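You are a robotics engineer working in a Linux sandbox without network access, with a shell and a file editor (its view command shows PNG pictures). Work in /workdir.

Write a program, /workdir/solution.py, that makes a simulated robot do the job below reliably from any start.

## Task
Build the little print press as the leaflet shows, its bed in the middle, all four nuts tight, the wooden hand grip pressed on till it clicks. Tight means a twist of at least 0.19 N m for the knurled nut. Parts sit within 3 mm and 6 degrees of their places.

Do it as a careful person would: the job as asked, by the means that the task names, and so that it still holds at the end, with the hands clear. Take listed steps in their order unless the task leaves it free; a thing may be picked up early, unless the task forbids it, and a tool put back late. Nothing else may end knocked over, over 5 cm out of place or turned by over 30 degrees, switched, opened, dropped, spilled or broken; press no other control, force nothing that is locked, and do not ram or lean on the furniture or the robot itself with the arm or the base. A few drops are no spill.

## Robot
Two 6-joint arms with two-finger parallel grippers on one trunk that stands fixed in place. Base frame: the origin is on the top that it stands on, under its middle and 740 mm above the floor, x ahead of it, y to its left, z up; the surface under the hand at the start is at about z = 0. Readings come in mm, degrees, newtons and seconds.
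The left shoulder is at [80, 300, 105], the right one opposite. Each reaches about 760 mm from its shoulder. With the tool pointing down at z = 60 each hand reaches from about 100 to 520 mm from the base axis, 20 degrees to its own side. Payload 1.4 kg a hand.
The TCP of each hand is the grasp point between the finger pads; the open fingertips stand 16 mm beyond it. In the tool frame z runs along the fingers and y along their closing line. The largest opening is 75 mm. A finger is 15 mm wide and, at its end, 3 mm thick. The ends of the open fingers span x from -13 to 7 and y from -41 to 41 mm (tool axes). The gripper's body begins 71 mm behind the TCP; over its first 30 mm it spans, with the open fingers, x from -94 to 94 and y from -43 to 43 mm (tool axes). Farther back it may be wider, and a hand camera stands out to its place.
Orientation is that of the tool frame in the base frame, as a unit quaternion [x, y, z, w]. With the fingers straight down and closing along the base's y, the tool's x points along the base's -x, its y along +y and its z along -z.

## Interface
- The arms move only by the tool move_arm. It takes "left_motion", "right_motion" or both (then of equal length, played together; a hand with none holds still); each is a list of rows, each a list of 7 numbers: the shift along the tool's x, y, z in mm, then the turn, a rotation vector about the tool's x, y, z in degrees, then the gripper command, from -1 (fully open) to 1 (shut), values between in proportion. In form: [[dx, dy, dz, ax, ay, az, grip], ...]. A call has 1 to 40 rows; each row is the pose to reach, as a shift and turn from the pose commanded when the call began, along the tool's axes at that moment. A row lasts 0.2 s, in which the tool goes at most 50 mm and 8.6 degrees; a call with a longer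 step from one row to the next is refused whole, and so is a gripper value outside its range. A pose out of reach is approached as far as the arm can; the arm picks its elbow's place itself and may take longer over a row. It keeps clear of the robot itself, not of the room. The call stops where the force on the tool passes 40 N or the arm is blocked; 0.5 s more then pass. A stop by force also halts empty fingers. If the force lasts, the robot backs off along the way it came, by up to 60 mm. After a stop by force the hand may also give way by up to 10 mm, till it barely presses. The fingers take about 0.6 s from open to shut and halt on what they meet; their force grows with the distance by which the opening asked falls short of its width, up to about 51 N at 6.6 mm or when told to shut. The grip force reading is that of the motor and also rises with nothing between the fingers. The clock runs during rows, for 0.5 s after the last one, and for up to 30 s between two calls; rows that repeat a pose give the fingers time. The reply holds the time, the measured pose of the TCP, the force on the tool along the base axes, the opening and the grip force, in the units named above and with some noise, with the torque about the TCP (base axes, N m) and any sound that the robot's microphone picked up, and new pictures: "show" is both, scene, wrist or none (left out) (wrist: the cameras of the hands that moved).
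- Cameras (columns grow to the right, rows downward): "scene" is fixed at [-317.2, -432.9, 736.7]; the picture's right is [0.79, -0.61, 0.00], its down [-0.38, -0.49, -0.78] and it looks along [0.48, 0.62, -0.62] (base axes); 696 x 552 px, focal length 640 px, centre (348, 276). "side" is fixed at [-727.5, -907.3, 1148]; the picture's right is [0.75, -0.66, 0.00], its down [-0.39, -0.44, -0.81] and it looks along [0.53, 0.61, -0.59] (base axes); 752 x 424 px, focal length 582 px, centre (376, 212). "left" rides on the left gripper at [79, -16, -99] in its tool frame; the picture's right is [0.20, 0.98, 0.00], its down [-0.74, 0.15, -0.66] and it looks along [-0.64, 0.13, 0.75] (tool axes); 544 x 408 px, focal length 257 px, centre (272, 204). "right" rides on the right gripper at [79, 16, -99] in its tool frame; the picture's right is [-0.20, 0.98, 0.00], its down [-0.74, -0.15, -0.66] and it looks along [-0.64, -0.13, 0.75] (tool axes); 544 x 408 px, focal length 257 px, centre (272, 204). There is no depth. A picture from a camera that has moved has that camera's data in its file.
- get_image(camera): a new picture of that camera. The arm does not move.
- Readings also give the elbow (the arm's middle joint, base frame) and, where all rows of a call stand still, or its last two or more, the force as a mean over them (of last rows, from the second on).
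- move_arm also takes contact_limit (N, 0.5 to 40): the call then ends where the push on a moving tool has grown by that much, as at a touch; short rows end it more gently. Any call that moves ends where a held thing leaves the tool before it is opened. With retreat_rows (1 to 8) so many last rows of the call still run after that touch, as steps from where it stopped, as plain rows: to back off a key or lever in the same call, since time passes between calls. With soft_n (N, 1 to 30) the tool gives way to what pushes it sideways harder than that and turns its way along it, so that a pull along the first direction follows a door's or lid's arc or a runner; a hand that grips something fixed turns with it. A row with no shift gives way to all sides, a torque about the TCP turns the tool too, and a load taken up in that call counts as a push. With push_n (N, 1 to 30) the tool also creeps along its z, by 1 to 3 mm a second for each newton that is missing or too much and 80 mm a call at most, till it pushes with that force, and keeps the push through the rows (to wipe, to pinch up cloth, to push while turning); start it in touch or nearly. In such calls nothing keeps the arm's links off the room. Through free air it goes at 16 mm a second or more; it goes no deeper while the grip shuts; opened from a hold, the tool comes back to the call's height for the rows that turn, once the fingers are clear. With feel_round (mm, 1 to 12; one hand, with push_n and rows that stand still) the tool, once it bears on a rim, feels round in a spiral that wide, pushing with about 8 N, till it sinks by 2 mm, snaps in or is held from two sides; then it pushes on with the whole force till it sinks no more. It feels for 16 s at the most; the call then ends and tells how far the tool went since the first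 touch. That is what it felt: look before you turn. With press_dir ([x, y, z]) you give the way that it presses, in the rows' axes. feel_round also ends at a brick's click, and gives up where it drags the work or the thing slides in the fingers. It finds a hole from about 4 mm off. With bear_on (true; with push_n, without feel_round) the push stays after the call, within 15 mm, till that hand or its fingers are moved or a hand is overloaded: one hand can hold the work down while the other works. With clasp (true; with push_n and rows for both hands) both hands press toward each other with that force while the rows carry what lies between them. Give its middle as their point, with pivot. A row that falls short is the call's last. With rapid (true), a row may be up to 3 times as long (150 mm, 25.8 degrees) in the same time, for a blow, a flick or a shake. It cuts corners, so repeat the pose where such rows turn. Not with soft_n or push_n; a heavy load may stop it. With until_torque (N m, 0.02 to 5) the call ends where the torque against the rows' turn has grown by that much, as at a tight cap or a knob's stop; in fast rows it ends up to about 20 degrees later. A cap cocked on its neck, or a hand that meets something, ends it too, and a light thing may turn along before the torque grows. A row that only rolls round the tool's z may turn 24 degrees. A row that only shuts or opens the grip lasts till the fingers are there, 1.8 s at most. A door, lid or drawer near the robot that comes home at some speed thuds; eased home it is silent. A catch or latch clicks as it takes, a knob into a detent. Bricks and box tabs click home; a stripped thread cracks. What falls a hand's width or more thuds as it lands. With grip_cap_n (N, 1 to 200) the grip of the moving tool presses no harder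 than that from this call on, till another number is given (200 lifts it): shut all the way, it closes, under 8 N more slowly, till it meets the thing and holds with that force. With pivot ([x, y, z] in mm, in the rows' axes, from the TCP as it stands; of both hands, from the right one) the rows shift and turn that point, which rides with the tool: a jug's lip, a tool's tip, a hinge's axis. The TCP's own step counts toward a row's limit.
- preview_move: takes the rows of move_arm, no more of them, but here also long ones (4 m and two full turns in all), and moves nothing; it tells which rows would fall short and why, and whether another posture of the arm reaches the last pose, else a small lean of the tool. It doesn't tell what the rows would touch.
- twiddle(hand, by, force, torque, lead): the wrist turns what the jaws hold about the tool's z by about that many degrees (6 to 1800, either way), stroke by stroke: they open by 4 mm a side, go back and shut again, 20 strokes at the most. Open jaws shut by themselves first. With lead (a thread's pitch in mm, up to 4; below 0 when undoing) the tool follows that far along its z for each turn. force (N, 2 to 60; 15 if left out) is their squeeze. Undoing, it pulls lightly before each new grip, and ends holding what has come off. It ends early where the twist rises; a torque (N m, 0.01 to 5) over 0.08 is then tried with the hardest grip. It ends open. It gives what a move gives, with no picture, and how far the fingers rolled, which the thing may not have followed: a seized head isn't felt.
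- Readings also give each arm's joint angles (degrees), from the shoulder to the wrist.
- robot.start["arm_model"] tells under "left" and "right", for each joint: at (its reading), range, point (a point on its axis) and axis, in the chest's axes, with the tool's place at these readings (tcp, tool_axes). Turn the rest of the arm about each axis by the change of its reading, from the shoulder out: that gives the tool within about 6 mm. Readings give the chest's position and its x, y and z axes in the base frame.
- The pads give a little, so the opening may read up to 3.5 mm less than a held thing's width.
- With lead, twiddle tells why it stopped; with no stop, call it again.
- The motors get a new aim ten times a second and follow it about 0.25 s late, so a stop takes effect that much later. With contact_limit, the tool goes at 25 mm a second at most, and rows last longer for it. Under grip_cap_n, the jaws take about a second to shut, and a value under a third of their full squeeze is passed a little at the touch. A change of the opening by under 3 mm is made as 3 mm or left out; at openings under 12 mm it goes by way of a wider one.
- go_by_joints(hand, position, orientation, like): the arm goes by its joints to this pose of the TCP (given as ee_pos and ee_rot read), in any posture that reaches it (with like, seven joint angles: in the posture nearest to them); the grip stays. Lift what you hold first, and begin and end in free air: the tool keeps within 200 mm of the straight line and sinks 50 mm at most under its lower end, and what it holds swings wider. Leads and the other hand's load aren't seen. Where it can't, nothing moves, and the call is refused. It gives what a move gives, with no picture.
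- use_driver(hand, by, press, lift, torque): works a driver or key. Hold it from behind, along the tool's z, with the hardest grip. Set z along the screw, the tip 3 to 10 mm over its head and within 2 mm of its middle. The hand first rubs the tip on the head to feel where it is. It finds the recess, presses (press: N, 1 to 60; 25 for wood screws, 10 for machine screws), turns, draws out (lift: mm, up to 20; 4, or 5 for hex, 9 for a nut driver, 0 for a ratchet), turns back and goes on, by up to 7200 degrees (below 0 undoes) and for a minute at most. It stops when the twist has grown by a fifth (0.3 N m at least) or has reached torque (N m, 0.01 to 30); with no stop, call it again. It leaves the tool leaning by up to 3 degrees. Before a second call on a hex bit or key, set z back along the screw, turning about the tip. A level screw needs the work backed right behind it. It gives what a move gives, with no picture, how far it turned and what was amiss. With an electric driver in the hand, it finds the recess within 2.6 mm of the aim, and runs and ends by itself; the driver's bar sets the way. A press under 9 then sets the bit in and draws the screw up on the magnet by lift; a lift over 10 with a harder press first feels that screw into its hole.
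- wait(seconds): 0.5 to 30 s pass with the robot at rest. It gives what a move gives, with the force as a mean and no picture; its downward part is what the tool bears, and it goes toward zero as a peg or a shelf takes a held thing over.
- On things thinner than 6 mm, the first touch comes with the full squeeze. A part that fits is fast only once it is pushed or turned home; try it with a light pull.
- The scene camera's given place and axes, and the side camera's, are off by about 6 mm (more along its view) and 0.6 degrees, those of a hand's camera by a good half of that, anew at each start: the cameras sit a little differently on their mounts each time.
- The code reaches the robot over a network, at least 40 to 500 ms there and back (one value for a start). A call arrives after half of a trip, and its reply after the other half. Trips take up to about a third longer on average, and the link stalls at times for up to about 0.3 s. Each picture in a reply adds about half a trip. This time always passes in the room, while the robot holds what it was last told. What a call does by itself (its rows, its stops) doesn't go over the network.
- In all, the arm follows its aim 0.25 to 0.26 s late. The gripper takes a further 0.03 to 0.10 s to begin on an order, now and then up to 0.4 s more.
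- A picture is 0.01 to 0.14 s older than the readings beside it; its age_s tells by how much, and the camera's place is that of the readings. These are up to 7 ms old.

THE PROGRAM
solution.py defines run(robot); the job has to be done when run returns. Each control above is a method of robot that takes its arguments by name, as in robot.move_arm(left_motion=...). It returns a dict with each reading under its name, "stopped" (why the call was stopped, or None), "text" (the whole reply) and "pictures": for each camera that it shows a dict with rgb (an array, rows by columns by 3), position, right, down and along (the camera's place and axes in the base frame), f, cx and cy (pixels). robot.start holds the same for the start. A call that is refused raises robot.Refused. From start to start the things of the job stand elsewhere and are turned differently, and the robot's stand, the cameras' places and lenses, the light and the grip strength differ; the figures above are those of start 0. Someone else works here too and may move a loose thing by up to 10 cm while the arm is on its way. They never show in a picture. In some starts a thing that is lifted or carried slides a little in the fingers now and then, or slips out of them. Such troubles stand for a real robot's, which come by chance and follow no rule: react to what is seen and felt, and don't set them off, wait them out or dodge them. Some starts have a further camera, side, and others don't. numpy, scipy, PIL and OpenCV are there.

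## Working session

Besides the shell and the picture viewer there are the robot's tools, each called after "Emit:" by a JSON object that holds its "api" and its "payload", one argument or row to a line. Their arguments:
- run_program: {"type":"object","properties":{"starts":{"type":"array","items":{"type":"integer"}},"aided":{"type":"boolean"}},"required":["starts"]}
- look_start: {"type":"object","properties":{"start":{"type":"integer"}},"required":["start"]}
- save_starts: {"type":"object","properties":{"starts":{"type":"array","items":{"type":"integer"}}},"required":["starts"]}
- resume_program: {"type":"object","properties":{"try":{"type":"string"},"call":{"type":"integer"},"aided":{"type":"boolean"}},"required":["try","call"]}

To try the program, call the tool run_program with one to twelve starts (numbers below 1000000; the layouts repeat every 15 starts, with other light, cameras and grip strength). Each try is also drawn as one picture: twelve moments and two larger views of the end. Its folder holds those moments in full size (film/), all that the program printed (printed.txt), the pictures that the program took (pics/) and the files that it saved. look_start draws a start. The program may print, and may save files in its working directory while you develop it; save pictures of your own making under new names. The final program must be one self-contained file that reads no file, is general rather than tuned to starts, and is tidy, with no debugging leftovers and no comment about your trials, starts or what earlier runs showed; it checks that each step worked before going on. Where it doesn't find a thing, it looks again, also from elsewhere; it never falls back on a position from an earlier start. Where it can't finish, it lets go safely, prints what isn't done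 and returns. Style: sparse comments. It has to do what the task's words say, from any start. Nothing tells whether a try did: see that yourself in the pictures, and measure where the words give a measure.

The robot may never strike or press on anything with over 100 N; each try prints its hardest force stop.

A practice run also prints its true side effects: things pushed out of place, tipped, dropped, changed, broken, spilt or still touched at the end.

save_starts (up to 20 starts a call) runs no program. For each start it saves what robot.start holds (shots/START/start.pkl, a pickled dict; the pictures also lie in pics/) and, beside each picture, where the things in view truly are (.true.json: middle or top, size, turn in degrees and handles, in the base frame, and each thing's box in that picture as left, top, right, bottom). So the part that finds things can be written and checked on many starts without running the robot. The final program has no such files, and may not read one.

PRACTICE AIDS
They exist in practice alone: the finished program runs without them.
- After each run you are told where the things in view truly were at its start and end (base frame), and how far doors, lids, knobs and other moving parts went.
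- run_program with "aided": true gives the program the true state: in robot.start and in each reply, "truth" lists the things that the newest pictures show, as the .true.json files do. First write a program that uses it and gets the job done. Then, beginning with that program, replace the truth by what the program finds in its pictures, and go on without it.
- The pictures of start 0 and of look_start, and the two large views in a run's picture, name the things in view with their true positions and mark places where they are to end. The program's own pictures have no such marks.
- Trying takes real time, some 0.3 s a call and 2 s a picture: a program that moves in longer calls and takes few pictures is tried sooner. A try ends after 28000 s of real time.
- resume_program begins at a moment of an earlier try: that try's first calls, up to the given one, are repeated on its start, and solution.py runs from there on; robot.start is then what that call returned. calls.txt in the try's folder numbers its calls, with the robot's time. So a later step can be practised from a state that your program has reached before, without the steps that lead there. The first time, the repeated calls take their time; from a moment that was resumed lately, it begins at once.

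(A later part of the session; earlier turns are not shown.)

```bash
cd /workdir; cat src/c_vision.py src/e_arm.py
```

```text
# ---------------------------------------------------------------- pictures

def ramp(x, low, high):
    return np.clip((x - low) / (high - low), 0, 1)


# How much a pixel looks like each paint, from log(R/G), log(B/G) and log(G) less those of the table.
PAINTS = {
    "teal": lambda a, b, g: ramp(-a, 0.4, 0.7),
    "red": lambda a, b, g: ramp(a, 0.32, 0.55),
    "yellow": lambda a, b, g: ramp(-b, 0.25, 0.55) * ramp(-a, -0.35, -0.25),
    "brass": lambda a, b, g: ramp(-b, 0.12, 0.35) * ramp(-a, -0.45, -0.3),
    "black": lambda a, b, g: ramp(b - a, 0.2, 0.45) * ramp(-g, 0.0, 0.35) * ramp(a, -0.6, -0.45),
    "grey": lambda a, b, g: ramp(b - a, 0.2, 0.45) * ramp(g, -0.85, -0.5) * ramp(a, -0.6, -0.45),
    "white": lambda a, b, g: ramp(b - a, 0.2, 0.42) * ramp(g, -0.3, 0.1) * ramp(a, -0.6, -0.45),
    "clay": lambda a, b, g: ramp(a + 0.4 * b, 0.05, 0.12) * ramp(-a, -0.45, -0.33) * ramp(g, -1.3, -0.9),
    "walnut": lambda a, b, g: ramp(-g + 2 * (a + 0.6 * b), 0.55, 1.0) * ramp(-a, -0.5, -0.35) * ramp(a, -0.13, -0.03),
    "pale": lambda a, b, g: ramp(b, 0.03, 0.1) * ramp(-b, -0.33, -0.25) * ramp(g, -0.3, -0.05),
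    "paper": lambda a, b, g: ramp(b - a, 0.3, 0.48) * ramp(g, -0.7, -0.4),
}
GAMMA = 2.2


def blur(image, sigma):
    return cv2.GaussianBlur(image, (0, 0), sigma)


def lookup(image, uv, how=cv2.INTER_LINEAR):
    return cv2.remap(image, np.asarray(uv, np.float32), None, how, borderMode=cv2.BORDER_CONSTANT)


class View:
    """One picture, with the maps that searching and fitting need."""

    def __init__(self, picture):
        self.rgb = np.asarray(picture["rgb"], np.float32)
        self.f, self.centre = picture["f"], np.array([picture["cx"], picture["cy"]]) - 0.5
        axes = np.c_[picture["right"], picture["down"], picture["along"]]
        self.camera = pose(Rotation.from_matrix(axes).as_matrix(), picture["position"])
        self.free = np.zeros(self.rgb.shape[:2], np.uint8)
        self.free[3:-3, 3:-3] = 1
        log = np.log(blur(self.rgb, 0.7) + 6)
        tint = np.dstack([log[..., 0] - log[..., 1], log[..., 2] - log[..., 1], log[..., 1]])
        wood = tint[::4, ::4].reshape(-1, 3)
        wood = wood[(np.abs(wood - (0.3, -0.52, 4.9)) < (0.13, 0.18, 0.75)).all(1)]
        self.tint = tint - np.float32(np.median(wood, 0) if len(wood) > 150 else (0.29, -0.48, 4.85))
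        self.smooth = blur(self.rgb, 0.6)
        gx, gy = (cv2.Sobel(self.smooth, -1, *order, scale=1 / 8) for order in ((1, 0), (0, 1)))
        xx, yy, xy = (gx * gx).sum(2), (gy * gy).sum(2), (gx * gy).sum(2)
        self.grain = np.dstack([xx - yy, 2 * xy]) / (xx + yy + 60)[..., None]
        self.linear = blur(255 * (self.rgb / 255) ** GAMMA, 0.5)
        self.paints, self.maps = {}, {}

    def paint(self, colour):
        if colour not in self.paints:
            self.paints[colour] = PAINTS[colour](*self.tint.transpose(2, 0, 1)).astype(np.float32)
        return self.paints[colour]

    def cues(self, colour, sigma):
        """The direction of the edges and the slope of a paint, blurred."""
        key = colour, round(3 * np.log(sigma))
        if key not in self.maps:
            paint = self.paint(colour) if colour else np.zeros_like(self.free, np.float32)
            maps = np.dstack([self.grain] + [cv2.Sobel(paint, -1, *order, scale=0.4) for order in ((1, 0), (0, 1))])
            sigma = np.exp(key[1] / 3)
            self.maps[key] = blur(maps * self.free[..., None], sigma) * np.float32(np.hypot(1, 0.7 * sigma))
        return self.maps[key]

    def project(self, points):
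        return points[..., :2] / np.maximum(points[..., 2:], 1) * self.f + self.centre

    def rays(self, uv):
        uv = np.asarray(uv, float)
        return np.concatenate([(uv - self.centre) / self.f, np.ones_like(uv[..., :1])], -1)

    def on_level(self, uv, z):
        d = self.rays(uv) @ self.camera[:3, :3].T
        return self.camera[:3, 3] + d * (z - self.camera[2, 3]) / np.minimum(d[..., 2:], -1e-3)

    def shows(self, points):
        return lookup(self.free, self.project(points)[None], cv2.INTER_NEAREST)[0] > 0

    def cover(self, mask, cages, at, margin=1, value=0):
        """Fill the mask within the hull of each set of points."""
        for points in cages:
            points = carry(inv(self.camera) @ at, points)
            points = points[points[:, 2] > 5]
            if len(points) > 2:
                hull = cv2.convexHull(np.int32(np.clip(self.project(points), -3000, 3000).round()))
                cv2.fillConvexPoly(mask, hull, value)
                cv2.polylines(mask, [hull], True, value, 2 * margin)


class Outline:
    """The edges of a shape that should show, given its pose in the camera's axes."""

    def __init__(self, view, shape, seen, others):
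        eye = inv(seen)[:3, 3]
        points, tangents, outs, numbers = shape.edges(eye)
        self.whole = shape.entry(eye, points, -0.3).min(0, initial=np.inf) >= 1
        keep = self.whole & view.shows(carry(seen, points))
        for other, at in others:
            if keep.any():
                own = inv(at) @ seen
                hidden = other.entry(carry(own, eye), carry(own, points[keep]), 0.8).min(0) < 1
                keep[np.flatnonzero(keep)[hidden]] = False
        self.share = keep.sum() / max(1, self.whole.sum())
        points, tangents, outs, numbers = points[keep], tangents[keep], outs[keep], numbers[keep]
        uv = view.project(carry(seen, points))
        along = view.project(carry(seen, points + 0.1 * tangents)) - uv
        length = np.linalg.norm(along, axis=1)
        keep = length > 0.008 * view.f / np.linalg.norm(eye)
        self.points, self.uv, self.outs = points[keep], uv[keep], outs[keep]
        self.members = numbers[keep, None] == np.unique(numbers[keep])
        self.weights = self.members @ (self.members.sum(0) + 3.0) ** -0.5
        self.normals = (along[keep] / length[keep, None])[:, ::-1] * (1, -1)
        self.inward = np.zeros(len(self.uv))
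        if shape.colour and len(self.uv):
            for side in (1, -1):
                ends = carry(inv(seen), view.rays(self.uv + 1.2 * side * self.normals))
                hits = shape.entry(eye, ends)
                self.inward += side * (np.isfinite(hits.min(0)) & shape.painted[hits.argmin(0)])

    def slopes(self, view, seen):
        """How a small motion of the shape moves each edge across itself, in pixels."""
        p = carry(seen, self.points)
        push = np.c_[self.normals, -(self.normals * p[:, :2]).sum(1) / p[:, 2]] * view.f / p[:, 2:] @ seen[:3, :3]
        return np.c_[push, np.cross(self.points, push)]

    def pattern(self, count):
        """Some of the samples, and the weights with which the picture's cues there count for a match."""
        pick = RNG.permutation(len(self.uv))[:count]
        (nx, ny), inward, weights = self.normals[pick].T, self.inward[pick], self.weights[pick, None]
        return pick, np.float32(np.c_[nx * nx - ny * ny, 2 * nx * ny, inward * nx, inward * ny] * weights / weights.sum()).ravel()

    def match(self, view, reach):
        """Offset and strength of the nearest clear edge across each sample."""
        t = np.arange(-reach - 1.5, reach + 1.51, 0.5)
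        across = self.uv[:, None] + t[:, None] * self.normals[:, None]
        along = self.normals[:, None, ::-1] * (1, -1)
        slope = []
        for image in (view.smooth, view.linear):
            profile = sum(lookup(image, across + k * along, cv2.INTER_CUBIC) for k in (-1, 0, 1)) / 3
            slope.append(np.linalg.norm(profile[:, 2:] - profile[:, :-2], axis=2))
        t, rows = t[2:-2], np.arange(len(self.uv))
        before, here, after = slope[1][:, :-2], slope[1][:, 1:-1], slope[1][:, 2:]
        strength = slope[0][:, 1:-1] * ((here >= before) & (here > after))
        best = (np.sqrt(strength) * np.exp(-(t / reach) ** 2)).argmax(1)
        a, b, c = before[rows, best], here[rows, best], after[rows, best]
        offset = t[best] + 0.25 * (a - c) / np.minimum(a - 2 * b + c, -1e-6)
        return offset, np.sqrt(ramp(strength[rows, best], 3.5, 24))


def search_pose(view, colour, line, guess, doubt, tried):
    """The pose within the doubt at which an outline matches best, away from those tried before."""
    slopes, prior = line.slopes(view, guess), np.linalg.inv(doubt)
    gain = slopes.T @ slopes / len(slopes)
    pick, weights = line.pattern(170)
    points = line.points[pick]
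    tries = RNG.multivariate_normal(np.zeros(6), doubt * 1.5, 1600)
    tries[0] = 0
    sigma = np.clip(np.sqrt(np.trace(gain @ doubt)) / 3, 1.2, 6)
    while True:
        rot = guess[:3, :3] @ Rotation.from_rotvec(tries[:, 3:]).as_matrix()
        uv = view.project(points @ rot.transpose(0, 2, 1) + carry(guess, tries[:, :3])[:, None])
        score = lookup(view.cues(colour, sigma), uv).reshape(len(tries), -1) @ weights
        score -= 0.005 * ((tries @ prior) * tries).sum(1)
        for other in tried:
            score -= np.abs((tries - log6(inv(guess) @ other)) @ slopes[pick].T).max(1) < 3 + sigma
        best = tries[np.argsort(-score)[:24]]
        if sigma < 0.9:
            return guess @ exp6(best[0])
        near = np.linalg.inv(prior * 2 + gain * 3 / sigma ** 2)
        tries = np.vstack([best, np.repeat(best, 28, 0) + RNG.multivariate_normal(np.zeros(6), near, 24 * 28)])
        sigma *= 0.7


def locate(view, shape, guess, doubt, others, odds=0.0, rounds=3):
    """Fits from the guess and from searches round it, first with the paint's help and then by the edges alone."""
    line, fits = Outline(view, shape, guess, others), [Fit(view, shape, guess, doubt, others, odds, guess)]
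    for i in range(rounds if len(line.uv) >= 12 else 0):
        if i == 0 or max(fit.quality for fit in fits) < 0.9:
            start = search_pose(view, None if i else shape.colour, line, guess, doubt, [fit.seen for fit in fits[2:]])
            fits.append(Fit(view, shape, guess, doubt, others, odds, start))
    for fit in fits:
        # One that has strayed onto a neighbour is mostly hidden by it.
        fit.odds += max(0, line.share - fit.share - 0.3)
    return fits


class Fit:
    """A shape's pose in the camera's axes, drawn from a start to the nearest edges of a picture."""

    def __init__(self, view, shape, guess, doubt, others, odds, start):
        self.view, self.shape, self.others, self.odds = view, shape, others, odds
        self.guess, self.seen, self.prior = guess, start, np.linalg.inv(doubt)
        self.info, self.quality, self.colour, self.share = np.zeros((6, 6)), 0.0, 0.0, 0.0
        self.refine()

    def refine(self):
        view = self.view
        rough = self.shape.rough * view.f / np.linalg.norm(self.seen[:3, 3])
        for reach in np.add((2.5, 2.0, 1.5, 1.5), rough):
            line = self.outline = Outline(view, self.shape, self.seen, self.others)
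            if len(line.uv) < 12:
                self.info, self.quality = np.zeros((6, 6)), 0.0
                return
            offset, strength = line.match(view, reach)
            slopes, x = line.slopes(view, self.seen), np.zeros(7)
            # Shading makes rods look thinner or thicker: that is the seventh unknown.
            slopes = np.c_[slopes, (slopes[:, :3] * line.outs).sum(1)]
            pull = np.r_[self.prior @ log6(inv(self.guess) @ self.seen), 0]
            for _ in range(4):
                weight = strength ** 2 / (1 + ((offset - slopes @ x) / (0.4 * reach)) ** 2) ** 2 / 0.3 ** 2
                # The samples of one edge share part of their error.
                shared = weight[:, None] * line.members
                weighted = weight[:, None] * slopes - shared @ (shared.T @ slopes / (shared.sum(0)[:, None] + 0.25 ** -2))
                info = weighted.T @ slopes + np.diag([0] * 6 + [3.0])
                x = np.linalg.solve(info + np.pad(self.prior, (0, 1)), weighted.T @ offset - pull)
            self.info = info[:6, :6] - np.outer(info[:6, 6], info[:6, 6]) / info[6, 6]
            self.seen = self.seen @ exp6(x[:6])
            self.quality = np.average(np.minimum(1, 2 * strength) * (np.abs(offset - slopes @ x) < 0.8 + rough / 2), weights=line.weights)
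        self.share = line.share
        if self.shape.colour:
            self.weigh_colour()

    def strain(self):
        away = log6(inv(self.guess) @ self.seen)
        return away @ self.prior @ away

    def merit(self, paint=0.3):
        return self.quality + paint * self.colour - 0.006 * self.strain() - self.odds

    def covers(self, pixels):
        """The share of these pixels that the shape accounts for."""
        back = inv(self.seen)
        return np.isfinite(self.shape.entry(back[:3, 3], carry(back, self.view.rays(pixels[::5])), 1).min(0)).mean()

    def weigh_colour(self):
        """How much more of the paint lies inside the outline than just outside it."""
        view, line = self.view, self.outline
        rim = line.inward != 0
        if rim.any():
            inward = (line.inward[:, None] * line.normals)[rim]
            inside, deeper, outside = lookup(view.paint(self.shape.colour), [line.uv[rim] + k * inward for k in (2, 5, -2.5)])
            self.colour = np.mean(np.maximum(inside, deeper) - outside)


def proposals(view, kind, pixels, level):
    """Poses at which a thing of this kind matches the picture best, on this patch of paint."""
    centre = kind.core.mean(0)
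    middle = view.on_level(pixels.mean(0), level + centre[2])
    size = kind.size * view.f / np.linalg.norm(middle - view.camera[:3, 3])
    spots = pixels[RNG.integers(len(pixels), size=260)] + RNG.normal(0, size / 30, (260, 2))
    spots[:100] = pixels.mean(0) + RNG.normal(0, size / 16, (100, 2))
    cues, found = view.cues(kind.shape.colour, np.clip(size / 32, 1.2, 6)), []
    for yaw in range(0, kind.period, 10) if kind.period > 20 else (0,):
        seen = inv(view.camera) @ flat(*middle, yaw) @ shift(*-centre)
        line = Outline(view, kind.shape, seen, ())
        if line.share > 0.45 and len(line.uv) >= 12:
            pick, weights = line.pattern(130)
            scores = lookup(cues, line.uv[pick] - pixels.mean(0) + spots[:, None]).reshape(len(spots), -1) @ weights
            found.append((scores.max(), yaw, flat(*view.on_level(spots[scores.argmax()], level + centre[2]), yaw) @ shift(*-centre)))
    best = []
    for score, yaw, at in sorted(found, key=lambda option: -option[0]):
        if all(abs(wrap(yaw - other[1], kind.period)) > 25 and score > 0.7 * other[0] for other in best):
            best.append((score, yaw, at))
    return [(score, at) for score, _, at in best[:3]]


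# ---------------------------------------------------------------- moving an arm

class Trouble(Exception):
    """A step did not work out."""


class Slip(Trouble):
    """A held part has moved in the fingers or left them."""


# What is unknown of an arm: joint offsets, give under weight, passing errors (degrees), the camera's seat.
ARM_DOUBT = np.r_[np.full(6, 2.2), 0.2, 0.25, 0.8, 0.8, np.full(6, 0.25), 2, 2, 4, np.radians([0.22, 0.22, 0.22])]
PASSING = slice(10, 16)


class Arm:
    """One arm. Poses are true ones unless called read: the errors between them are learnt from pictures."""

    def __init__(self, robot, side, errors):
        self.robot, self.side, self.errors = robot, side, errors
        self.sign = 1 if side == "left" else -1
        self.foot = np.add(robot.start["chest position"], (60, 300 * self.sign, 0))
        self.clicked, self.failed = False, []
        self.take(robot.start)
        self.sent, self.opening, self.load, self.last_seen = self.read, OPEN, None, self.read_q
        self.seat = inv(self.read) @ View(robot.start["pictures"][side]).camera

    def take(self, reply):
        def reading(name):
            return reply[f"{self.side}_{name}"]
        self.read = pose(Rotation.from_quat(reading("ee_rot")).as_matrix(), reading("ee_pos"))
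        self.read_q, self.gap = joints(self.foot, self.read), reading("finger_gap")
        self.twist = reading("moment")[2]
        self.force, self.moment = np.array(reading("force")), np.array(reading("moment"))  #D
        self.clicked |= bool(re.search("heard.*(snap|click)", reply["text"]))

    def error_terms(self, q):
        return np.c_[np.eye(6), np.eye(6)[:, 1:5] * gravity_load(frames(self.foot, q)), np.eye(6)]

    @property
    def q(self):
        return self.read_q + self.error_terms(self.read_q) @ self.errors[:16]

    @property
    def at(self):
        return frames(self.foot, self.q)[-1]

    @property
    def mount(self):
        return self.seat @ exp6(self.errors[16:])

    def leeway(self, tools):
        return leeway(self.foot, joints(self.foot, tools) - (self.q - self.read_q))

    def as_read(self, q):
        read = q
        for _ in range(2):
            read = q - self.error_terms(read) @ self.errors[:16]
        return frames(self.foot, read)[-1]

    def hand(self, gap=None):
        hand = hand_balls(self.sign, self.gap if gap is None else gap)
        return hand._replace(balls=np.vstack([hand.balls, placed(self.load.local, self.load.kind.hull)])) if self.load else hand

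    def body(self, q):
        """The links and the hand as obstacles for the other arm."""
        chain, links = frames(self.foot, q), Shape()
        upper = placed(chain[1], np.array([(0, 0, 65, 42), (0, 0, 130, 38)]))
        for *centre, radius in np.vstack([upper, link_balls(chain)]):
            links.solid(centre, (radius,) * 3, 2)
        return [(links, np.eye(4)), (hand_shape(self.sign, self.gap), chain[-1])]

    def motion(self, reads):
        moves = [log6(inv(self.sent) @ read) for read in reads]
        return {f"{self.side}_motion": [np.r_[x[:3], np.degrees(x[3:]), 1 - 2 * self.opening / OPEN].tolist() for x in moves]}

    def may(self, stops):
        """Ask whether the robot would let the arm go through these joint angles, for its own body."""
        lengths = np.r_[0, np.cumsum(np.abs(np.diff(stops, axis=0)).max(1) + 1e-3)]
        marks = np.unique(np.r_[np.linspace(0, lengths[-1], 20), lengths[-20:]])[1:]
        path = np.transpose([np.interp(marks, lengths, angles) for angles in np.transpose(stops)])
        try:
            return "robot's body" not in self.robot.preview_move(**self.motion(map(self.as_read, path)))["text"]
        except self.robot.Refused:
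            return True

    def play(self, reads, mm=45.0, degrees=8.0, free=True, **options):
        """Go through these read poses. Tells whether the arm got to the end without a stop."""
        path = []
        for read in reads:
            path += between(path[-1] if path else self.sent, read, mm, degrees)
        while path:
            chunk, path = path[:40], path[40:]
            try:
                reply = self.robot.move_arm(**self.motion(chunk), **options)
            except self.robot.Refused as refusal:
                raise Trouble(f"a move was refused: {refusal}") from None
            self.take(reply)
            if reply["stopped"] or "out of reach" in reply["text"]:
                note("  stop", self.side, reply["stopped"], self.force, [t for t in reply["text"].split("\n") if "reach" in t])  #D
                self.sent = self.read
                return False
            self.sent = chunk[-1]
        if free:
            # Part of what the arm fell short by will last: allow for it in the next move.
            short = log6(inv(self.sent) @ self.read)
            self.sent = self.sent @ exp6(short * np.repeat((np.clip(np.linalg.norm(short[:3]) / 3, 0.45, 0.9), 0.45), 3))
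        return True

    def line(self, tool, mm=12.0, degrees=4.0, **options):
        steps = between(self.at, tool, 25, 10)
        return self.play([self.as_read(joints(self.foot, step)) for step in steps], mm, degrees, **options)

    def follow(self, stops, pace=1.0):
        """Go through these joint angles, easing in and out of each."""
        reads = []
        for a, b in zip(stops, stops[1:]):
            if np.any(a != b):
                mm, degrees = apart(frames(self.foot, a)[-1], frames(self.foot, b)[-1])
                n = int(max(mm / 27, degrees / 5.5, np.abs(b - a).max() / 6) / pace) + 2
                reads += [self.as_read(a + (b - a) * (3 - 2 * t) * t * t) for t in np.arange(1, n + 1) / n]
        return self.play(reads)

    def settle(self, tool, tolerance, way=UP, points=((0, 0, 16),), tries=5):
        """Nudge the arm till these points of the tool lie true, above all across the given way."""
        for _ in range(tries):
            off = carry(self.at, points) - carry(tool, points)
            if np.linalg.norm(off - 0.6 * np.outer(off @ way, way), axis=1).max() < tolerance:
                return
            self.line(tool)

    def fingers(self, opening, **options):
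        self.opening = opening
        self.play([self.sent] * 2, free=False, **options)

    def holds(self, kind):
        return -5 < self.gap - kind.width < 4

    def check_hold(self):
        if self.load and not (self.holds(self.load.kind) if self.load.sure else self.gap > 3):
            raise Slip(f"the {self.load.kind.name} has slipped")

    def rest(self):
        self.take(self.robot.wait(seconds=0.5))

    def picture(self):
        self.rest()
        view = View(self.robot.get_image(camera=self.side)["pictures"][self.side])
        view.camera = self.at @ self.mount
        return view

    def mask(self, view):
        """Rule out the hand's own parts in its picture."""
        fingers = [[(x, side * (self.gap / 2 + y), z) for z, front, rear, thick in pair for x in (front, rear) for y in (0, thick + 1)]
                   for side in (1, -1) for pair in zip(FINGER, FINGER[1:])]
        view.cover(view.free, fingers + [list(itertools.product((10, -93), (-52, 52), (-60.5, -90)))], self.at, 3)
```

```bash
cd /workdir; cat src/g_plan.py src/b_parts.py
```

```text
# ---------------------------------------------------------------- choosing grips and views

STANDOFF, LIFT, PLAY, CLAMP = 70.0, 36.0, 7.0, 58.0
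HAND_CORNERS = np.array([(85, 0, -107, 24), (-90, 0, -63, 1)])


def way_in(kind, seat):
    """The direction (base axes) from which a part comes to its seat, and from how far."""
    if kind is WHEEL:
        return seat[:3, 0], kind.entry + 22
    return UP, POST_TOP + 17 - seat[2, 3] - kind.shape.bounds()[0][2]


class Reach:
    """The ways in which an arm can hold a part at one place; moves are the steps to and from it."""

    def __init__(self, arm, kind, at, room, moves, opening, grips, turns, margin):
        self.arm, self.kind, self.at, self.room, self.moves, self.opening = arm, kind, at, room, moves, opening
        self.turns, self.margin, self.hands = turns, 0.3 if grips else margin, [hand_balls(arm.sign, opening)] * len(moves)
        self.grips = grips or [grip for _, grip in kind.grips]
        tools = at @ np.array([m for m, _ in turns]) @ np.array(self.grips)[:, None]
        aloft = (tools[..., 2, :] @ np.c_[HAND_CORNERS[:, :3], np.ones(len(HAND_CORNERS))].T > HAND_CORNERS[:, 3]).all(2)
        spare = np.zeros(aloft.shape)
        spare[aloft] = np.min([arm.leeway(before @ tools[aloft] @ after) for before, after in moves], 0)
        self.costs = np.where(spare > 2.3 * self.margin, np.maximum(0, 12 - spare) / 5 + [cost for _, cost in turns], np.inf)
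        for tool in arm.failed:
            self.costs += 4 * np.exp(-(((tools - tool) / (0.4, 0.4, 0.4, 20)) ** 2).sum((2, 3)))
        self.bounds, self.checked = self.costs.min(1), {}

    def cost(self, g, t):
        if (g, t) not in self.checked:
            least, tool = np.inf if np.isfinite(self.costs[g, t]) else -np.inf, self.at @ self.turns[t][0] @ self.grips[g]
            for (before, after), hand in zip(self.moves, self.hands):
                if least > self.margin:
                    least = min(least, self.room.clearance(joints(self.arm.foot, before @ tool @ after), hand))
            self.checked[g, t] = self.costs[g, t] + max(0, 6 - least) / 2.5 if least > self.margin else np.inf
        return self.checked[g, t]

    def possible(self):
        return any(np.isfinite(self.best(g)[0]) for g in np.flatnonzero(np.isfinite(self.bounds)))

    def best(self, g):
        """The cost of grip g here, and the part's turn that goes with it."""
        best = np.inf, None
        for t in np.argsort(self.costs[g]):
            if self.costs[g, t] < best[0] and self.cost(g, t) < best[0]:
                best = self.cost(g, t), self.turns[t][0]
        self.bounds[g] = best[0]
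        return best


def on_table(arm, kind, at, room, grips=None, pinch=0, turns=None, opening=None):
    """In a pinch the hand stands off less; it may lean, so that the part tilts as it is gripped (1), or come less open (2)."""
    same, turns, standoff = np.eye(4), turns or kind.turns, 48 if pinch else STANDOFF
    if pinch and not kind.rolls:
        neck, leans = shift(z=kind.shape.bounds()[1][2] - 8), (0, 10, -10, 18, -18, 25, -25) if pinch == 1 else (0, 8, -8)
        turns = [(m @ neck @ turn(0, lean) @ inv(neck), cost + abs(lean) / 5) for m, cost in turns for lean in leans]
    moves = [(same, shift(z=-d)) for d in (0, 18, 38, standoff)] + [(shift(z=d), same) for d in (LIFT / 2, LIFT)]
    opening = opening or min(OPEN, kind.width + 2 * (PLAY, PLAY + 2, PLAY / 2)[pinch])
    reach = Reach(arm, kind, at, room, moves, opening, grips, turns, 0.6 if pinch else 1.3)
    reach.pinch, reach.standoff, reach.seat, reach.rest = pinch, standoff, None, kind
    reach.hands[3] = hand_balls(arm.sign, OPEN)
    return reach


def on_press(arm, kind, base, seat, room, grips=None, pinch=0):
    way, rise = way_in(kind, seat)
    moves = [(shift(*(base.at[:3, :3] @ way * d)), np.eye(4)) for d in np.linspace(0, rise, int(rise / 22) + 2)]
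    reach = Reach(arm, kind, base.at @ seat, room, moves, kind.width + 7, grips, kind.turns, 0.6 if pinch else 1.3)
    reach.seat = seat
    return reach


Move = collections.namedtuple("Move", "cost grip source take goal put")


def best_move(pairs, limit=np.inf):
    """The cheapest way from a source to a goal, among these pairs of reaches."""
    best = None
    options = [(kind_cost + a.bounds[g] + b.bounds[g], i, g) for i, (a, b) in enumerate(pairs)
               for g, (kind_cost, _) in enumerate(a.kind.grips)]
    for bound, i, g in sorted(options):
        if bound >= limit:
            break
        (source, goal), (cost, grip) = pairs[i], pairs[i][0].kind.grips[g]
        for reach in sorted((goal, source), key=lambda reach: len(reach.turns)):
            if cost + source.bounds[g] + goal.bounds[g] < limit:
                reach.best(g)
        if cost + source.bounds[g] + goal.bounds[g] < limit:
            limit = cost + source.bounds[g] + goal.bounds[g]
            best = Move(limit, grip, source, source.best(g)[1], goal, goal.best(g)[1])
    return best


def free_places(scene, thing, kind):
    """Poses on bare table for a thing that is to lie as this kind, those near the middle first."""
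    room = scene.room(scene.arms[0], [thing], parked=True)
    middle = np.array([260, np.clip((scene.base.at[1, 3] + thing.at[1, 3]) / 4, -120, 120)])
    spots = itertools.product(range(100, 460, 30), range(-420, int(min(421, scene.left_edge - 120)), 30))
    for x, y in sorted(spots, key=lambda p: np.linalg.norm(p - middle)):
        for yaw in (0,) if kind.period <= 20 else RNG.permutation(np.arange(0, 360, 30))[:5]:
            at = flat(x, y, kind.rise, yaw)
            if room.gaps_to(placed(at, kind.hull[::3])).min() > 18 and room.gaps_to(np.array([(x, y, 10, 20.0)])).min() > 10:
                yield at


def seat_goals(scene, things, seats, pinch):
    rooms = {arm: scene.room(arm, things, parked=True) for arm in scene.arms}
    return {arm: [on_press(arm, things[0].kind, scene.base, seat, rooms[arm], pinch=pinch) for seat in seats] for arm in rooms}


def turn_goals(scene, thing, kind, count=16):
    """Places to put a fallen part down at, turned in the hand so that it lies nearer to the right way up."""
    rooms, goals = {arm: scene.room(arm, [thing], parked=True) for arm in scene.arms}, {arm: [] for arm in scene.arms}
    rest = next(other for other in [kind.family] + kind.family.tumbles if other.flips == kind.flips - 1)
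    ways, onward = kind.ways_down(rest), turn_goals(scene, thing, rest, 4) if rest.flips else None
    for at in itertools.islice(free_places(scene, thing, rest), 0, 3 * count, 3):
        there = [on_table(arm, rest, at, rooms[arm]) for arm in rooms] if onward else []
        move = best_move([(reach, goal) for reach in there for goal in onward[reach.arm]], 8)
        extra = 0 if onward is None else move.cost if move else 8
        for arm in rooms:
            goals[arm].append(on_table(arm, kind, at, rooms[arm], turns=[(m, cost + extra) for m, cost in ways]))
            goals[arm][-1].rest = rest
    return goals


def plan(scene, things, goals, pinch):
    """The next move for one of these things: to a goal if possible, else to a place that leads on to one."""
    kind = things[0].kind
    rooms = {(arm, thing): scene.room(arm, [thing], parked=True) for arm in scene.arms for thing in things}
    sources = {key: on_table(key[0], kind, key[1].at, room, pinch=pinch) for key, room in rooms.items()}
    for (arm, thing), source in sources.items():
        source.thing = thing
    best = best_move([(source, goal) for source in sources.values() for goal in goals[source.arm]])
    if best and kind.flips:
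        return best
    limit = best.cost - 3 if best else np.inf
    givers = {key for key, source in sources.items() if source.possible()}
    takers = {arm: [goal for goal in goals[arm] if goal.possible()] for arm in scene.arms}
    for thing in things:
        arms = [arm for arm in scene.arms if (arm, thing) in givers]
        for count, at in enumerate(free_places(scene, thing, kind) if arms and any(takers.values()) else ()):
            if limit < 1.5 or count > (30 if best else 120):
                break
            there = [on_table(arm, kind, at, rooms[arm, thing]) for arm in scene.arms if arm in arms or takers[arm]]
            onward = best_move([(reach, goal) for reach in there for goal in takers[reach.arm]], limit)
            first = onward and best_move([(sources[r.arm, thing], r) for r in there if r.arm in arms], limit - onward.cost)
            if first:
                best, limit = first, first.cost + onward.cost - 0.3
    return best


def axle_sides(scene):
    """The seats of the brass roller that leave its long axle where the hand grip can best be put on."""
    costs, real = [], scene.things
    for brass, wheel in zip(BRASS.seats, WHEEL.seats):
        scene.things = [thing for thing in real if thing.kind.family not in (BRASS, YOKE, NUT, WHEEL)]
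        for kind, seat in [(BRASS, brass)] + [(kind, seat) for kind in (YOKE, NUT) for seat in kind.seats]:
            scene.things.append(Thing(kind, seat, scene.base))
        reaches = [on_press(arm, WHEEL, scene.base, wheel, scene.room(arm, parked=True), pinch=1) for arm in scene.arms]
        cost = min(reach.best(g)[0] + WHEEL.grips[g][0] for reach in reaches for g in range(len(WHEEL.grips)))
        scene.things.append(Thing(WHEEL, wheel, scene.base))
        costs.append(min(cost, 50) + min([option[0] for option in clamps(scene, wheel)] + [50]))
    scene.things = real
    note("axle sides", costs)  #D
    return [seat for seat, cost in zip(BRASS.seats, costs) if cost < min(costs) + 2]


def longest_stroke(scene, nut):
    """An arm and its tool poses, from the nut's centre, for the longest clockwise turn of a nut on its post."""
    options, centre = [], shift(*nut.at[:3, 3])
    for arm in scene.arms:
        room, hand = scene.room(arm, [nut], parked=True), hand_balls(arm.sign, NUT.width + 14)
        bearing = np.degrees(np.arctan2(*(centre[:3, 3] - arm.foot)[1::-1]))
        for cost, grip in NUT.grips:
            tools = np.array([turn(2, bearing + yaw) @ grip for yaw in range(110, -111, -10)])
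            spare = np.minimum(*(arm.leeway(centre @ shift(z=z) @ tools) for z in (-8, 10)))
            good = [s > 4 and room.clearance(joints(arm.foot, centre @ shift(z=-5) @ tool), hand) > 1.5 for s, tool in zip(spare, tools)]
            runs, count = ndimage.label(good)
            for run in range(1, count + 1):
                steps = np.flatnonzero(runs == run)
                extra = max(0, len(steps) - 17) // 2
                steps = steps[extra:len(steps) - extra]
                options.append((len(steps) - 1.5 * cost + (apart(arm.at, centre)[0] < 100), arm, tools[steps]))
    _, arm, tools = max(options, key=lambda option: option[0], default=(0, None, ()))
    if len(tools) < 3:
        raise Trouble("no way to turn the nut")
    return arm, tools


def clamps(scene, seat):
    """Arms and tool poses, from the wheel's seat, that have the yoke and the wheel between the fingers."""
    options, frame = [], scene.base.at @ seat
    for arm in scene.arms:
        room, hand = scene.room(arm, parked=True), hand_balls(arm.sign, CLAMP)
        for side, pitch, lean, depth in itertools.product((1, -1), range(-15, 61, 15), (0, 8, 16), (6, 10, 14, 17)):
            attitude = turn(1, lean) @ pointing(90 * side, pitch)
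            tip = carry(pointing(90 * side, pitch), (-1, 0, -depth)) + (13, 0, 0)
            tool = shift(*(tip - carry(attitude, (1, 20 * np.sign(attitude[0, 1]), 16)))) @ attitude
            path = [frame @ tool @ shift(z=-d) for d in (0, 15, 40)]
            if arm.leeway(np.array(path)).min() > 4:
                spare = min(room.clearance(q, hand) for q in joints(arm.foot, np.array(path)))
                if spare > 1:
                    options.append((depth / 4 + lean / 8 + max(0, 3 - spare) + abs(pitch - 10) / 40, arm, tool))
    return sorted(options, key=lambda option: option[0])


class Survey:
    """Chooses postures that show the parts of the table that have not been seen lately."""

    def __init__(self, scene):
        self.scene = scene
        cells = np.array([(x, y, 8.0) for x in range(-90, 700, 25) for y in range(-900, 901, 25) if np.hypot(x - 60, abs(y) - 300) < 640])
        self.cells = cells[scene.trunk[0].distance(cells) > 12]
        self.wanted, self.postures, self.clear = np.ones(len(self.cells)), {}, {}
        for arm in scene.arms:
            qs = RNG.uniform((-105, -45, -25, 40, -60, -108), (105, 25, 65, 82, 60, 108), (3500, 6))
            tools = np.array([frames(arm.foot, q)[-1] for q in qs])
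            keep = (tools[:, 2, 3] > 150) & (tools[:, 2, 3] < 280) & (tools[:, 2, 2] < -0.65) & (arm.leeway(tools) > 5)
            self.postures[arm] = qs[keep], tools[keep] @ arm.mount
            view = View(scene.robot.start["pictures"][arm.side])
            view.camera = arm.at @ arm.mount
            arm.mask(view)
            self.clear[arm] = view, cv2.erode(view.free, np.ones((55, 55)), borderValue=0)

    def shown(self, arm, cameras):
        """For each camera pose, which cells lie near enough, well clear of the fingers and not behind the robot."""
        view, clear = self.clear[arm]
        eyes = np.float32(cameras[:, None, :3, 3])
        points = (np.float32(self.cells) - eyes) @ np.float32(cameras[:, :3, :3])
        return (lookup(clear, view.project(points), cv2.INTER_NEAREST) > 0) & ((points ** 2).sum(2) < 325 ** 2)

    def next_view(self):
        scene = self.scene

        def around(point, radius):
            return np.exp(-(np.linalg.norm(self.cells - point, axis=1) / radius) ** 2)

        missing = scene.missing()
        weights = around(np.median([t.at[:3, 3] for t in scene.things if t.sure] or [(280, 0, 0)], 0), 430)
        weights += 15 * np.max([around(spot, 35) for kind, spot in scene.hints if kind in missing] + [0 * weights], 0)
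        for thing in scene.things:
            if not thing.sure or thing.evidence <= 0.8:
                weights += 15 * around(thing.at[:3, 3], 35) + 2 * around(thing.at[:3, 3], 110) * (not thing.sure)
        weights *= scene.within_reach(self.cells)
        for shape, at in scene.leaflet.obstacles():
            weights *= shape.distance(carry(inv(at), self.cells)) > 0
        options = []
        for arm in scene.arms:
            qs, cameras = self.postures[arm]
            scores = self.shown(arm, cameras) @ (weights * self.wanted) * RNG.uniform(0.9, 1, len(qs))
            scores *= (cameras[:, 1, 3] > scene.right_edge() + 150) / (1 + np.abs(qs - arm.q).max(1) / 400)
            options += [(scores[i], arm, qs[i]) for i in np.argsort(-scores)[:150]]
        rooms = {arm: scene.room(arm, parked=True) for arm in scene.arms}
        for _, arm, q in sorted(options, key=lambda option: -option[0]):
            if rooms[arm].clearance(q, arm.hand(OPEN)) > 18:
                return arm, q
        return None

    def mark(self, arm, view):
        shown = self.shown(arm, view.camera[None])[0]
        clear = view.shows(carry(inv(view.camera), self.cells))
        self.wanted[shown] *= np.where(clear[shown], 0.12, 0.4)

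    def start_over(self):
        self.wanted[:], self.scene.hints = 1, []


# ---------------------------------------------------------------- the kit

PLATE, POST_TOP = 14.0, 109.0
THREAD, LEAD, TIGHT = 7.5, 1.25, 0.42
POST_X, POST_Y, FORK_X, FORK_Y = 52.0, 28.0, 31.2, 64.9
SIGNS = list(itertools.product((1, -1), repeat=2))


def base_shape():
    shape = Shape("black").slab(69.3, 89.5, 1.5, PLATE, 4)
    floor, top = PLATE + 21.8, PLATE + 34.6
    fork = ((-8.2, PLATE), (8.2, PLATE), (8.2, top), (3.6, top), (3.6, floor), (-3.6, floor), (-3.6, top), (-8.2, top))
    for sx, sy in SIGNS:
        x, y = sx * POST_X, sy * POST_Y
        shape.rod((x, y, 0), 2, 3.95, PLATE + 1, POST_TOP - 3, 4, False).ring((x, y, POST_TOP), 2, 3.0, 14)
        shape.solid((x, y, POST_TOP - 1.5), (3.3, 3.3, 1.5), 2, False)
        x, y = sx * FORK_X, sy * FORK_Y
        shape.solid((x, y, (PLATE + floor) / 2), (2.4, 8.2, (floor - PLATE) / 2))
        for side in (1, -1):
            shape.solid((x, y + side * 5.9, (PLATE + top) / 2), (2.4, 2.3, (top - PLATE) / 2))
            shape.loop([(x + side * 2.4, y + dy, z) for dy, z in fork], 5)
    return shape


def block_shape(colour, height, notch):
    shape = Shape(colour).solid((0, 0, (height - notch) / 2), (40, 8, (height - notch) / 2))
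    cut = [(4.6, height), (4.6, height - notch), (-4.6, height - notch), (-4.6, height)] if notch else []
    shape.prism([(-39.85, 0), (39.85, 0), (39.85, height)] + cut + [(-39.85, height)], 7.88, 2.5)
    for side in (1, -1):
        if notch:
            shape.solid((side * 22.3, 0, height - notch / 2), (17.7, 8, notch / 2))
        shape.ring((side * POST_Y, 0, height), 2, 4.7, 20).ring((side * POST_Y, 0, 0), 2, 4.7, 20)
    return shape


def roller_shape(colour, radius, face, half, pin, back, front):
    shape = Shape(colour).rod((0, 0, 0), 0, radius, 1 - half, half - 1, 5).solid((0, 0, 0), (half, face, face), 0, False)
    for side, end in ((-1, back), (1, front)):
        shape.ring((side * half, 0, 0), 0, face, int(14 + 2 * radius)).ring((side * end, 0, 0), 0, pin - 0.7, 8)
        shape.rod((0, 0, 0), 0, pin, *sorted((side * half, side * end)), 3, False)
    return shape


def bed_shape():
    return Shape("clay").slab(85.8, 27.75, 0, 8).loop([(30.8, 18.6, 8), (-30.8, 18.6, 8), (-30.8, -18.6, 8), (30.8, -18.6, 8)])


def lino_shape():
    shape = Shape("grey").slab(29.9, 17.9, 0, 8, 2)
    shape.painted[0] = False
    return shape.solid((0, 0, 7.6), (29.95, 17.95, 0.45))


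def nut_shape():
    shape = Shape("black", 0.35).rod((0, 0, 0), 2, 12.45, 6, 16, 2).solid((0, 0, 3), (8, 8, 3), 2)
    shape.ring((0, 0, 16), 2, 12.45, 46).ring((0, 0, 6), 2, 12.45, 46).ring((0, 0, 0), 2, 8, 16)
    return shape.ring((0, 0, 16), 2, 4.5, 10).ring((0, 0, 0), 2, 4.5, 10)


def wheel_shape():
    shape = Shape("walnut", 0.4).rod((0, 0, 0), 0, 26, -8.5, 8.5, 2).ring((-8.5, 0, 0), 0, 4.1, 16)
    shape.rod((0, 0, 0), 0, 9.8, 8.5, 12.3, 2, False).ring((12.3, 0, 0), 0, 9.8, 20)
    return shape.ring((-8.5, 0, 0), 0, 26, 50).ring((8.5, 0, 0), 0, 26, 50)


def rack_shape():
    """The board and cradles round the brass roller."""
    shape = Shape().solid((0, 20, 2.5), (73, 106, 2.5))
    for side, (y, x) in itertools.product((1, -1), ((-60, 50), (0, 50), (55, 32), (105, 32))):
        shape.solid((side * x, y, 13), (4, 8, 13))
    return shape


class Kind:
    """A sort of part in one way of lying. Its x runs along it, and the fingers close along its y.

    along, lows: where the fingertips may take it. turns: the turns that leave it as it was.
    perches: the heights of its origin on its stand. seats: its places on the base. entry: how
    far from its seat it first meets its guides. flips: the turns in a hand that it takes to set it upright.
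    """

    def __init__(self, name, shape, count=1, perches=(), width=0, along=(0,), lows=(), turns=((0, 0), (180, 0)),
                 seats=(), entry=0.0, stand=None, flips=0):
        self.name, self.shape, self.count, self.perches, self.width = name, shape, count, perches, width
        self.seats, self.entry, self.stand, self.home, self.slots = seats, entry, stand, self, (0,)
        self.family, self.frame, self.tumbles, self.flips = self, np.eye(4), [], flips
        self.turns = [(turn(2, yaw) @ turn(0, roll), abs(roll) / 20) for yaw, roll in turns]
        self.rolls = any(roll for yaw, roll in turns)
        self.period = min([yaw for yaw, roll in turns if yaw] + [360])
        self.size, self.rise = np.ptp(shape.bounds(), axis=0).max(), max(0.0, -shape.bounds()[0][2])
        self.span = min(self.size / 2, 45) if self.size > 55 else 0
        self.core, self.hull = shape.core(), shape.hull()
        self.grips = []
        for yaw in (0, 180) if self.period == 360 else (0,):
            for s, low, pitch in itertools.product(along, lows, range(-70, 71, 5) if flips else PITCHES):
                attitude = pointing(yaw, pitch)
                tips = carry(attitude, [(7.5, 0, 16), (-5, 0, 16), (-17, 0, 2)])[:, 2].min()
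                grip = shift(s - 10 * attitude[0, 2], 0, low - tips) @ attitude
                cost = abs(s - along[0]) / 18 + abs(low - lows[0]) / 7 + (abs(pitch - 10) / (50 if flips else 22)) ** 1.5
                self.grips.append((cost, grip))
        self.grips.sort(key=lambda option: option[0])

    def tumble(self, rot, flips, along, lows, turns=((0, 0),), colour=None):
        """Add a way in which the part may lie after a fall."""
        low, high = self.shape.moved(rot).bounds()
        frame = shift(*-(low + high)[:2] / 2, -low[2]) @ rot
        kind = Kind(self.name, self.shape.moved(frame), 0, (), high[1] - low[1], along, lows, turns, flips=flips)
        kind.family, kind.frame = self, frame
        if colour:
            kind.shape.colour, kind.shape.painted = colour, np.ones_like(kind.shape.painted)
        self.tumbles.append(kind)

    def ways_down(self, rest):
        """Poses in which a held part can be let go to lie as rest, in the axes of that, each with its cost."""
        links = [np.eye(4)] if rest is self else [rest.frame @ m @ inv(self.frame) for m, _ in self.family.turns]
        links = {tuple(link[2, :3].round(2) + 0): link for link in links if abs(link[2, 1]) < 0.01}
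        points, ways = np.vstack(self.shape.cages()), []
        for link, tilt in itertools.product(links.values(), range(-80, 81, 5 if self.flips else 10)):
            level, tilted = carry(link, points), carry(link @ turn(1, tilt), points)
            pivot = tilted[:, 2].argmin()
            lever = carry(link, self.core.mean(0)) - level[pivot]
            balance = np.degrees(np.arctan2(abs(lever @ np.cross(link[:3, 1], UP)), lever[2])) + 1e-3
            # A plate can only be turned past its edge if it is let go a little above the table.
            for height in (0, 12, 24) if abs(tilt) > 55 else (0,):
                if abs(tilt) < max(balance - 10, 1):
                    way = shift(*(level - tilted)[pivot, :2], height - rest.rise - tilted[pivot, 2]) @ link @ turn(1, tilt)
                    ways += [(m @ way, cost + 3 * (tilt / balance) ** 2 + abs(tilt) / 10 + height / 12) for m, cost in rest.turns]
        return ways


PITCHES = (-45, -30, -20, -10, 0, 8, 15, 22, 30, 40, 50)
ROLLS = (0, 15, -15, 30, -30)
ROLLING = tuple(itertools.product((0, 180), ROLLS))
EITHER_WAY, ROUND = ((0, 0), (180, 0)), tuple((yaw, 0) for yaw in range(0, 360, 20))
BLOCK_ALONG = (0, 8, -8, 16, -16)


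def block_seats(level):
    return [flat(side * POST_X, 0, PLATE + level, 90) for side in (1, -1)]


BASE = Kind("press base", base_shape())
LEAFLET = Shape().solid((45, 0, 177), (55, 222, 133)).solid((55, 0, 17), (45, 222, 27))
SHORT = Kind("short bearing block", block_shape("teal", 21.9, 8.7), 2, (), 16, BLOCK_ALONG, (10, 13),
             seats=block_seats(0), entry=POST_TOP - PLATE)
GUIDE = Kind("white guide roller", roller_shape("white", 5.6, 4.9, 28.1, 3.0, 38, 38), 2, (11, 21), 12, (0, 10, -10), (-3.5,),
             ROLLING, [flat(0, side * FORK_Y, PLATE + 24.2, 0) for side in (1, -1)], 16.5)
STEEL = Kind("steel roller", roller_shape("grey", 12.9, 12.2, 43, 3.9, 61, 61), 1, (22,), 26, (0, 7, -7, 14), (-8, -6),
             ROLLING, [flat(0, 0, PLATE + 17.2, 0)], 17.5)
BED = Kind("bed", bed_shape(), 1, (13,), 56, (0, 15, -15, 30, -30, 42, -42, 48, -48), (-2.5, 2),
           seats=[flat(0, 0, PLATE + 30.2, 90)], entry=4.5, stand=Shape().solid((0, 0, 6.5), (60, 22, 6.5)))
LINO = Kind("lino block", lino_shape(), 1, (), 36, (0, 10, -10), (4.5,),
            seats=[flat(0, 0, PLATE + 35.2, 90)], entry=3)
TALL = Kind("tall bearing block", block_shape("red", 38.4, 8.4), 2, (), 16, BLOCK_ALONG, (16, 22, 27),
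            seats=block_seats(22), entry=POST_TOP - PLATE - 22)
BRASS = Kind("brass roller", roller_shape("brass", 12.9, 12.2, 43, 3.9, 61, 80), 1, (22,), 26, (0, 7, -7, 14, -14), (-8, -6),
             tuple((0, roll) for roll in ROLLS), [flat(0, 0, PLATE + 56.1, yaw) for yaw in (0, 180)], 17.5, rack_shape())
YOKE = Kind("yoke", block_shape("yellow", 19.8, 0), 2, (), 16, BLOCK_ALONG + (22, -22), (4, 7.5, 11),
            seats=block_seats(60.5), entry=POST_TOP - PLATE - 60.5)
NUT = Kind("nut", nut_shape(), 4, (), 25, (0,), (7,), ROUND,
           [shift(sx * POST_X, sy * POST_Y, PLATE + 80.5) for sx, sy in SIGNS], POST_TOP - PLATE - 80.5)
WHEEL = Kind("hand grip", wheel_shape(), 1, (31,), 52, (0,), (-8,), ((0, 0), (0, 30), (0, -30)),
             [flat(side * 71.5, 0, PLATE + 56.1, 90 - 90 * side) for side in (1, -1)], 17,
             Shape().solid((0, 0, 2.5), (28, 33, 2.5)).solid((11.8, 0, 8), (2, 26, 7)).solid((-11.8, 0, 8), (2, 26, 7)))
GUIDE.home, GUIDE.slots = BRASS, (55, 105)
STEEL.home, STEEL.slots = BRASS, (-60,)
# How short of their seats these are let go, and how much more is allowed.
STOPS = {NUT: (THREAD, 3.0), WHEEL: (1.5, 3.5)}
BEARERS = {LINO: BED, WHEEL: BRASS}
BED_ENDS = Kind("bed", BED.shape, 1, (), 56, (79, -79, 70, -70), (2, 5.5))
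PARTS = (SHORT, GUIDE, STEEL, BED, LINO, TALL, BRASS, YOKE, NUT, WHEEL)

ENDS = (26, -26, 18, -18, 0)
for block in (SHORT, TALL, YOKE):
    block.tumble(turn(0, 90), 2, ENDS, (3,), EITHER_WAY if block is YOKE else ((0, 0),))
    block.tumble(turn(1, 90), 1, (0, 4, -4), (60, 50), EITHER_WAY if block is YOKE else ((0, 0),))
    if block is not YOKE:
        block.tumble(turn(0, 180), 2, ENDS, (block.shape.bounds()[1][2] - 17,), EITHER_WAY)
BED.tumble(turn(0, 180), 1, (70, -70, 55, -55, 30, -30), (1.8,), EITHER_WAY)
LINO.tumble(turn(0, 180), 1, (18, -18, 23, -23, 0), (1.8,), EITHER_WAY, "pale")
NUT.tumble(turn(0, 180), 2, (0,), (3, 6), ROUND)
NUT.tumble(turn(1, 90), 1, (3, 5), (7, 4))
WHEEL.tumble(turn(1, -90), 1, (0,), (2,), ROUND)
WHEEL.tumble(turn(1, 90), 1, (0,), (5,), ROUND)
# Paints that can be taken for each other.
ALIKE = (("black",), ("teal",), ("red",), ("yellow", "brass"), ("grey", "white"), ("clay",), ("walnut",), ("pale",))
```

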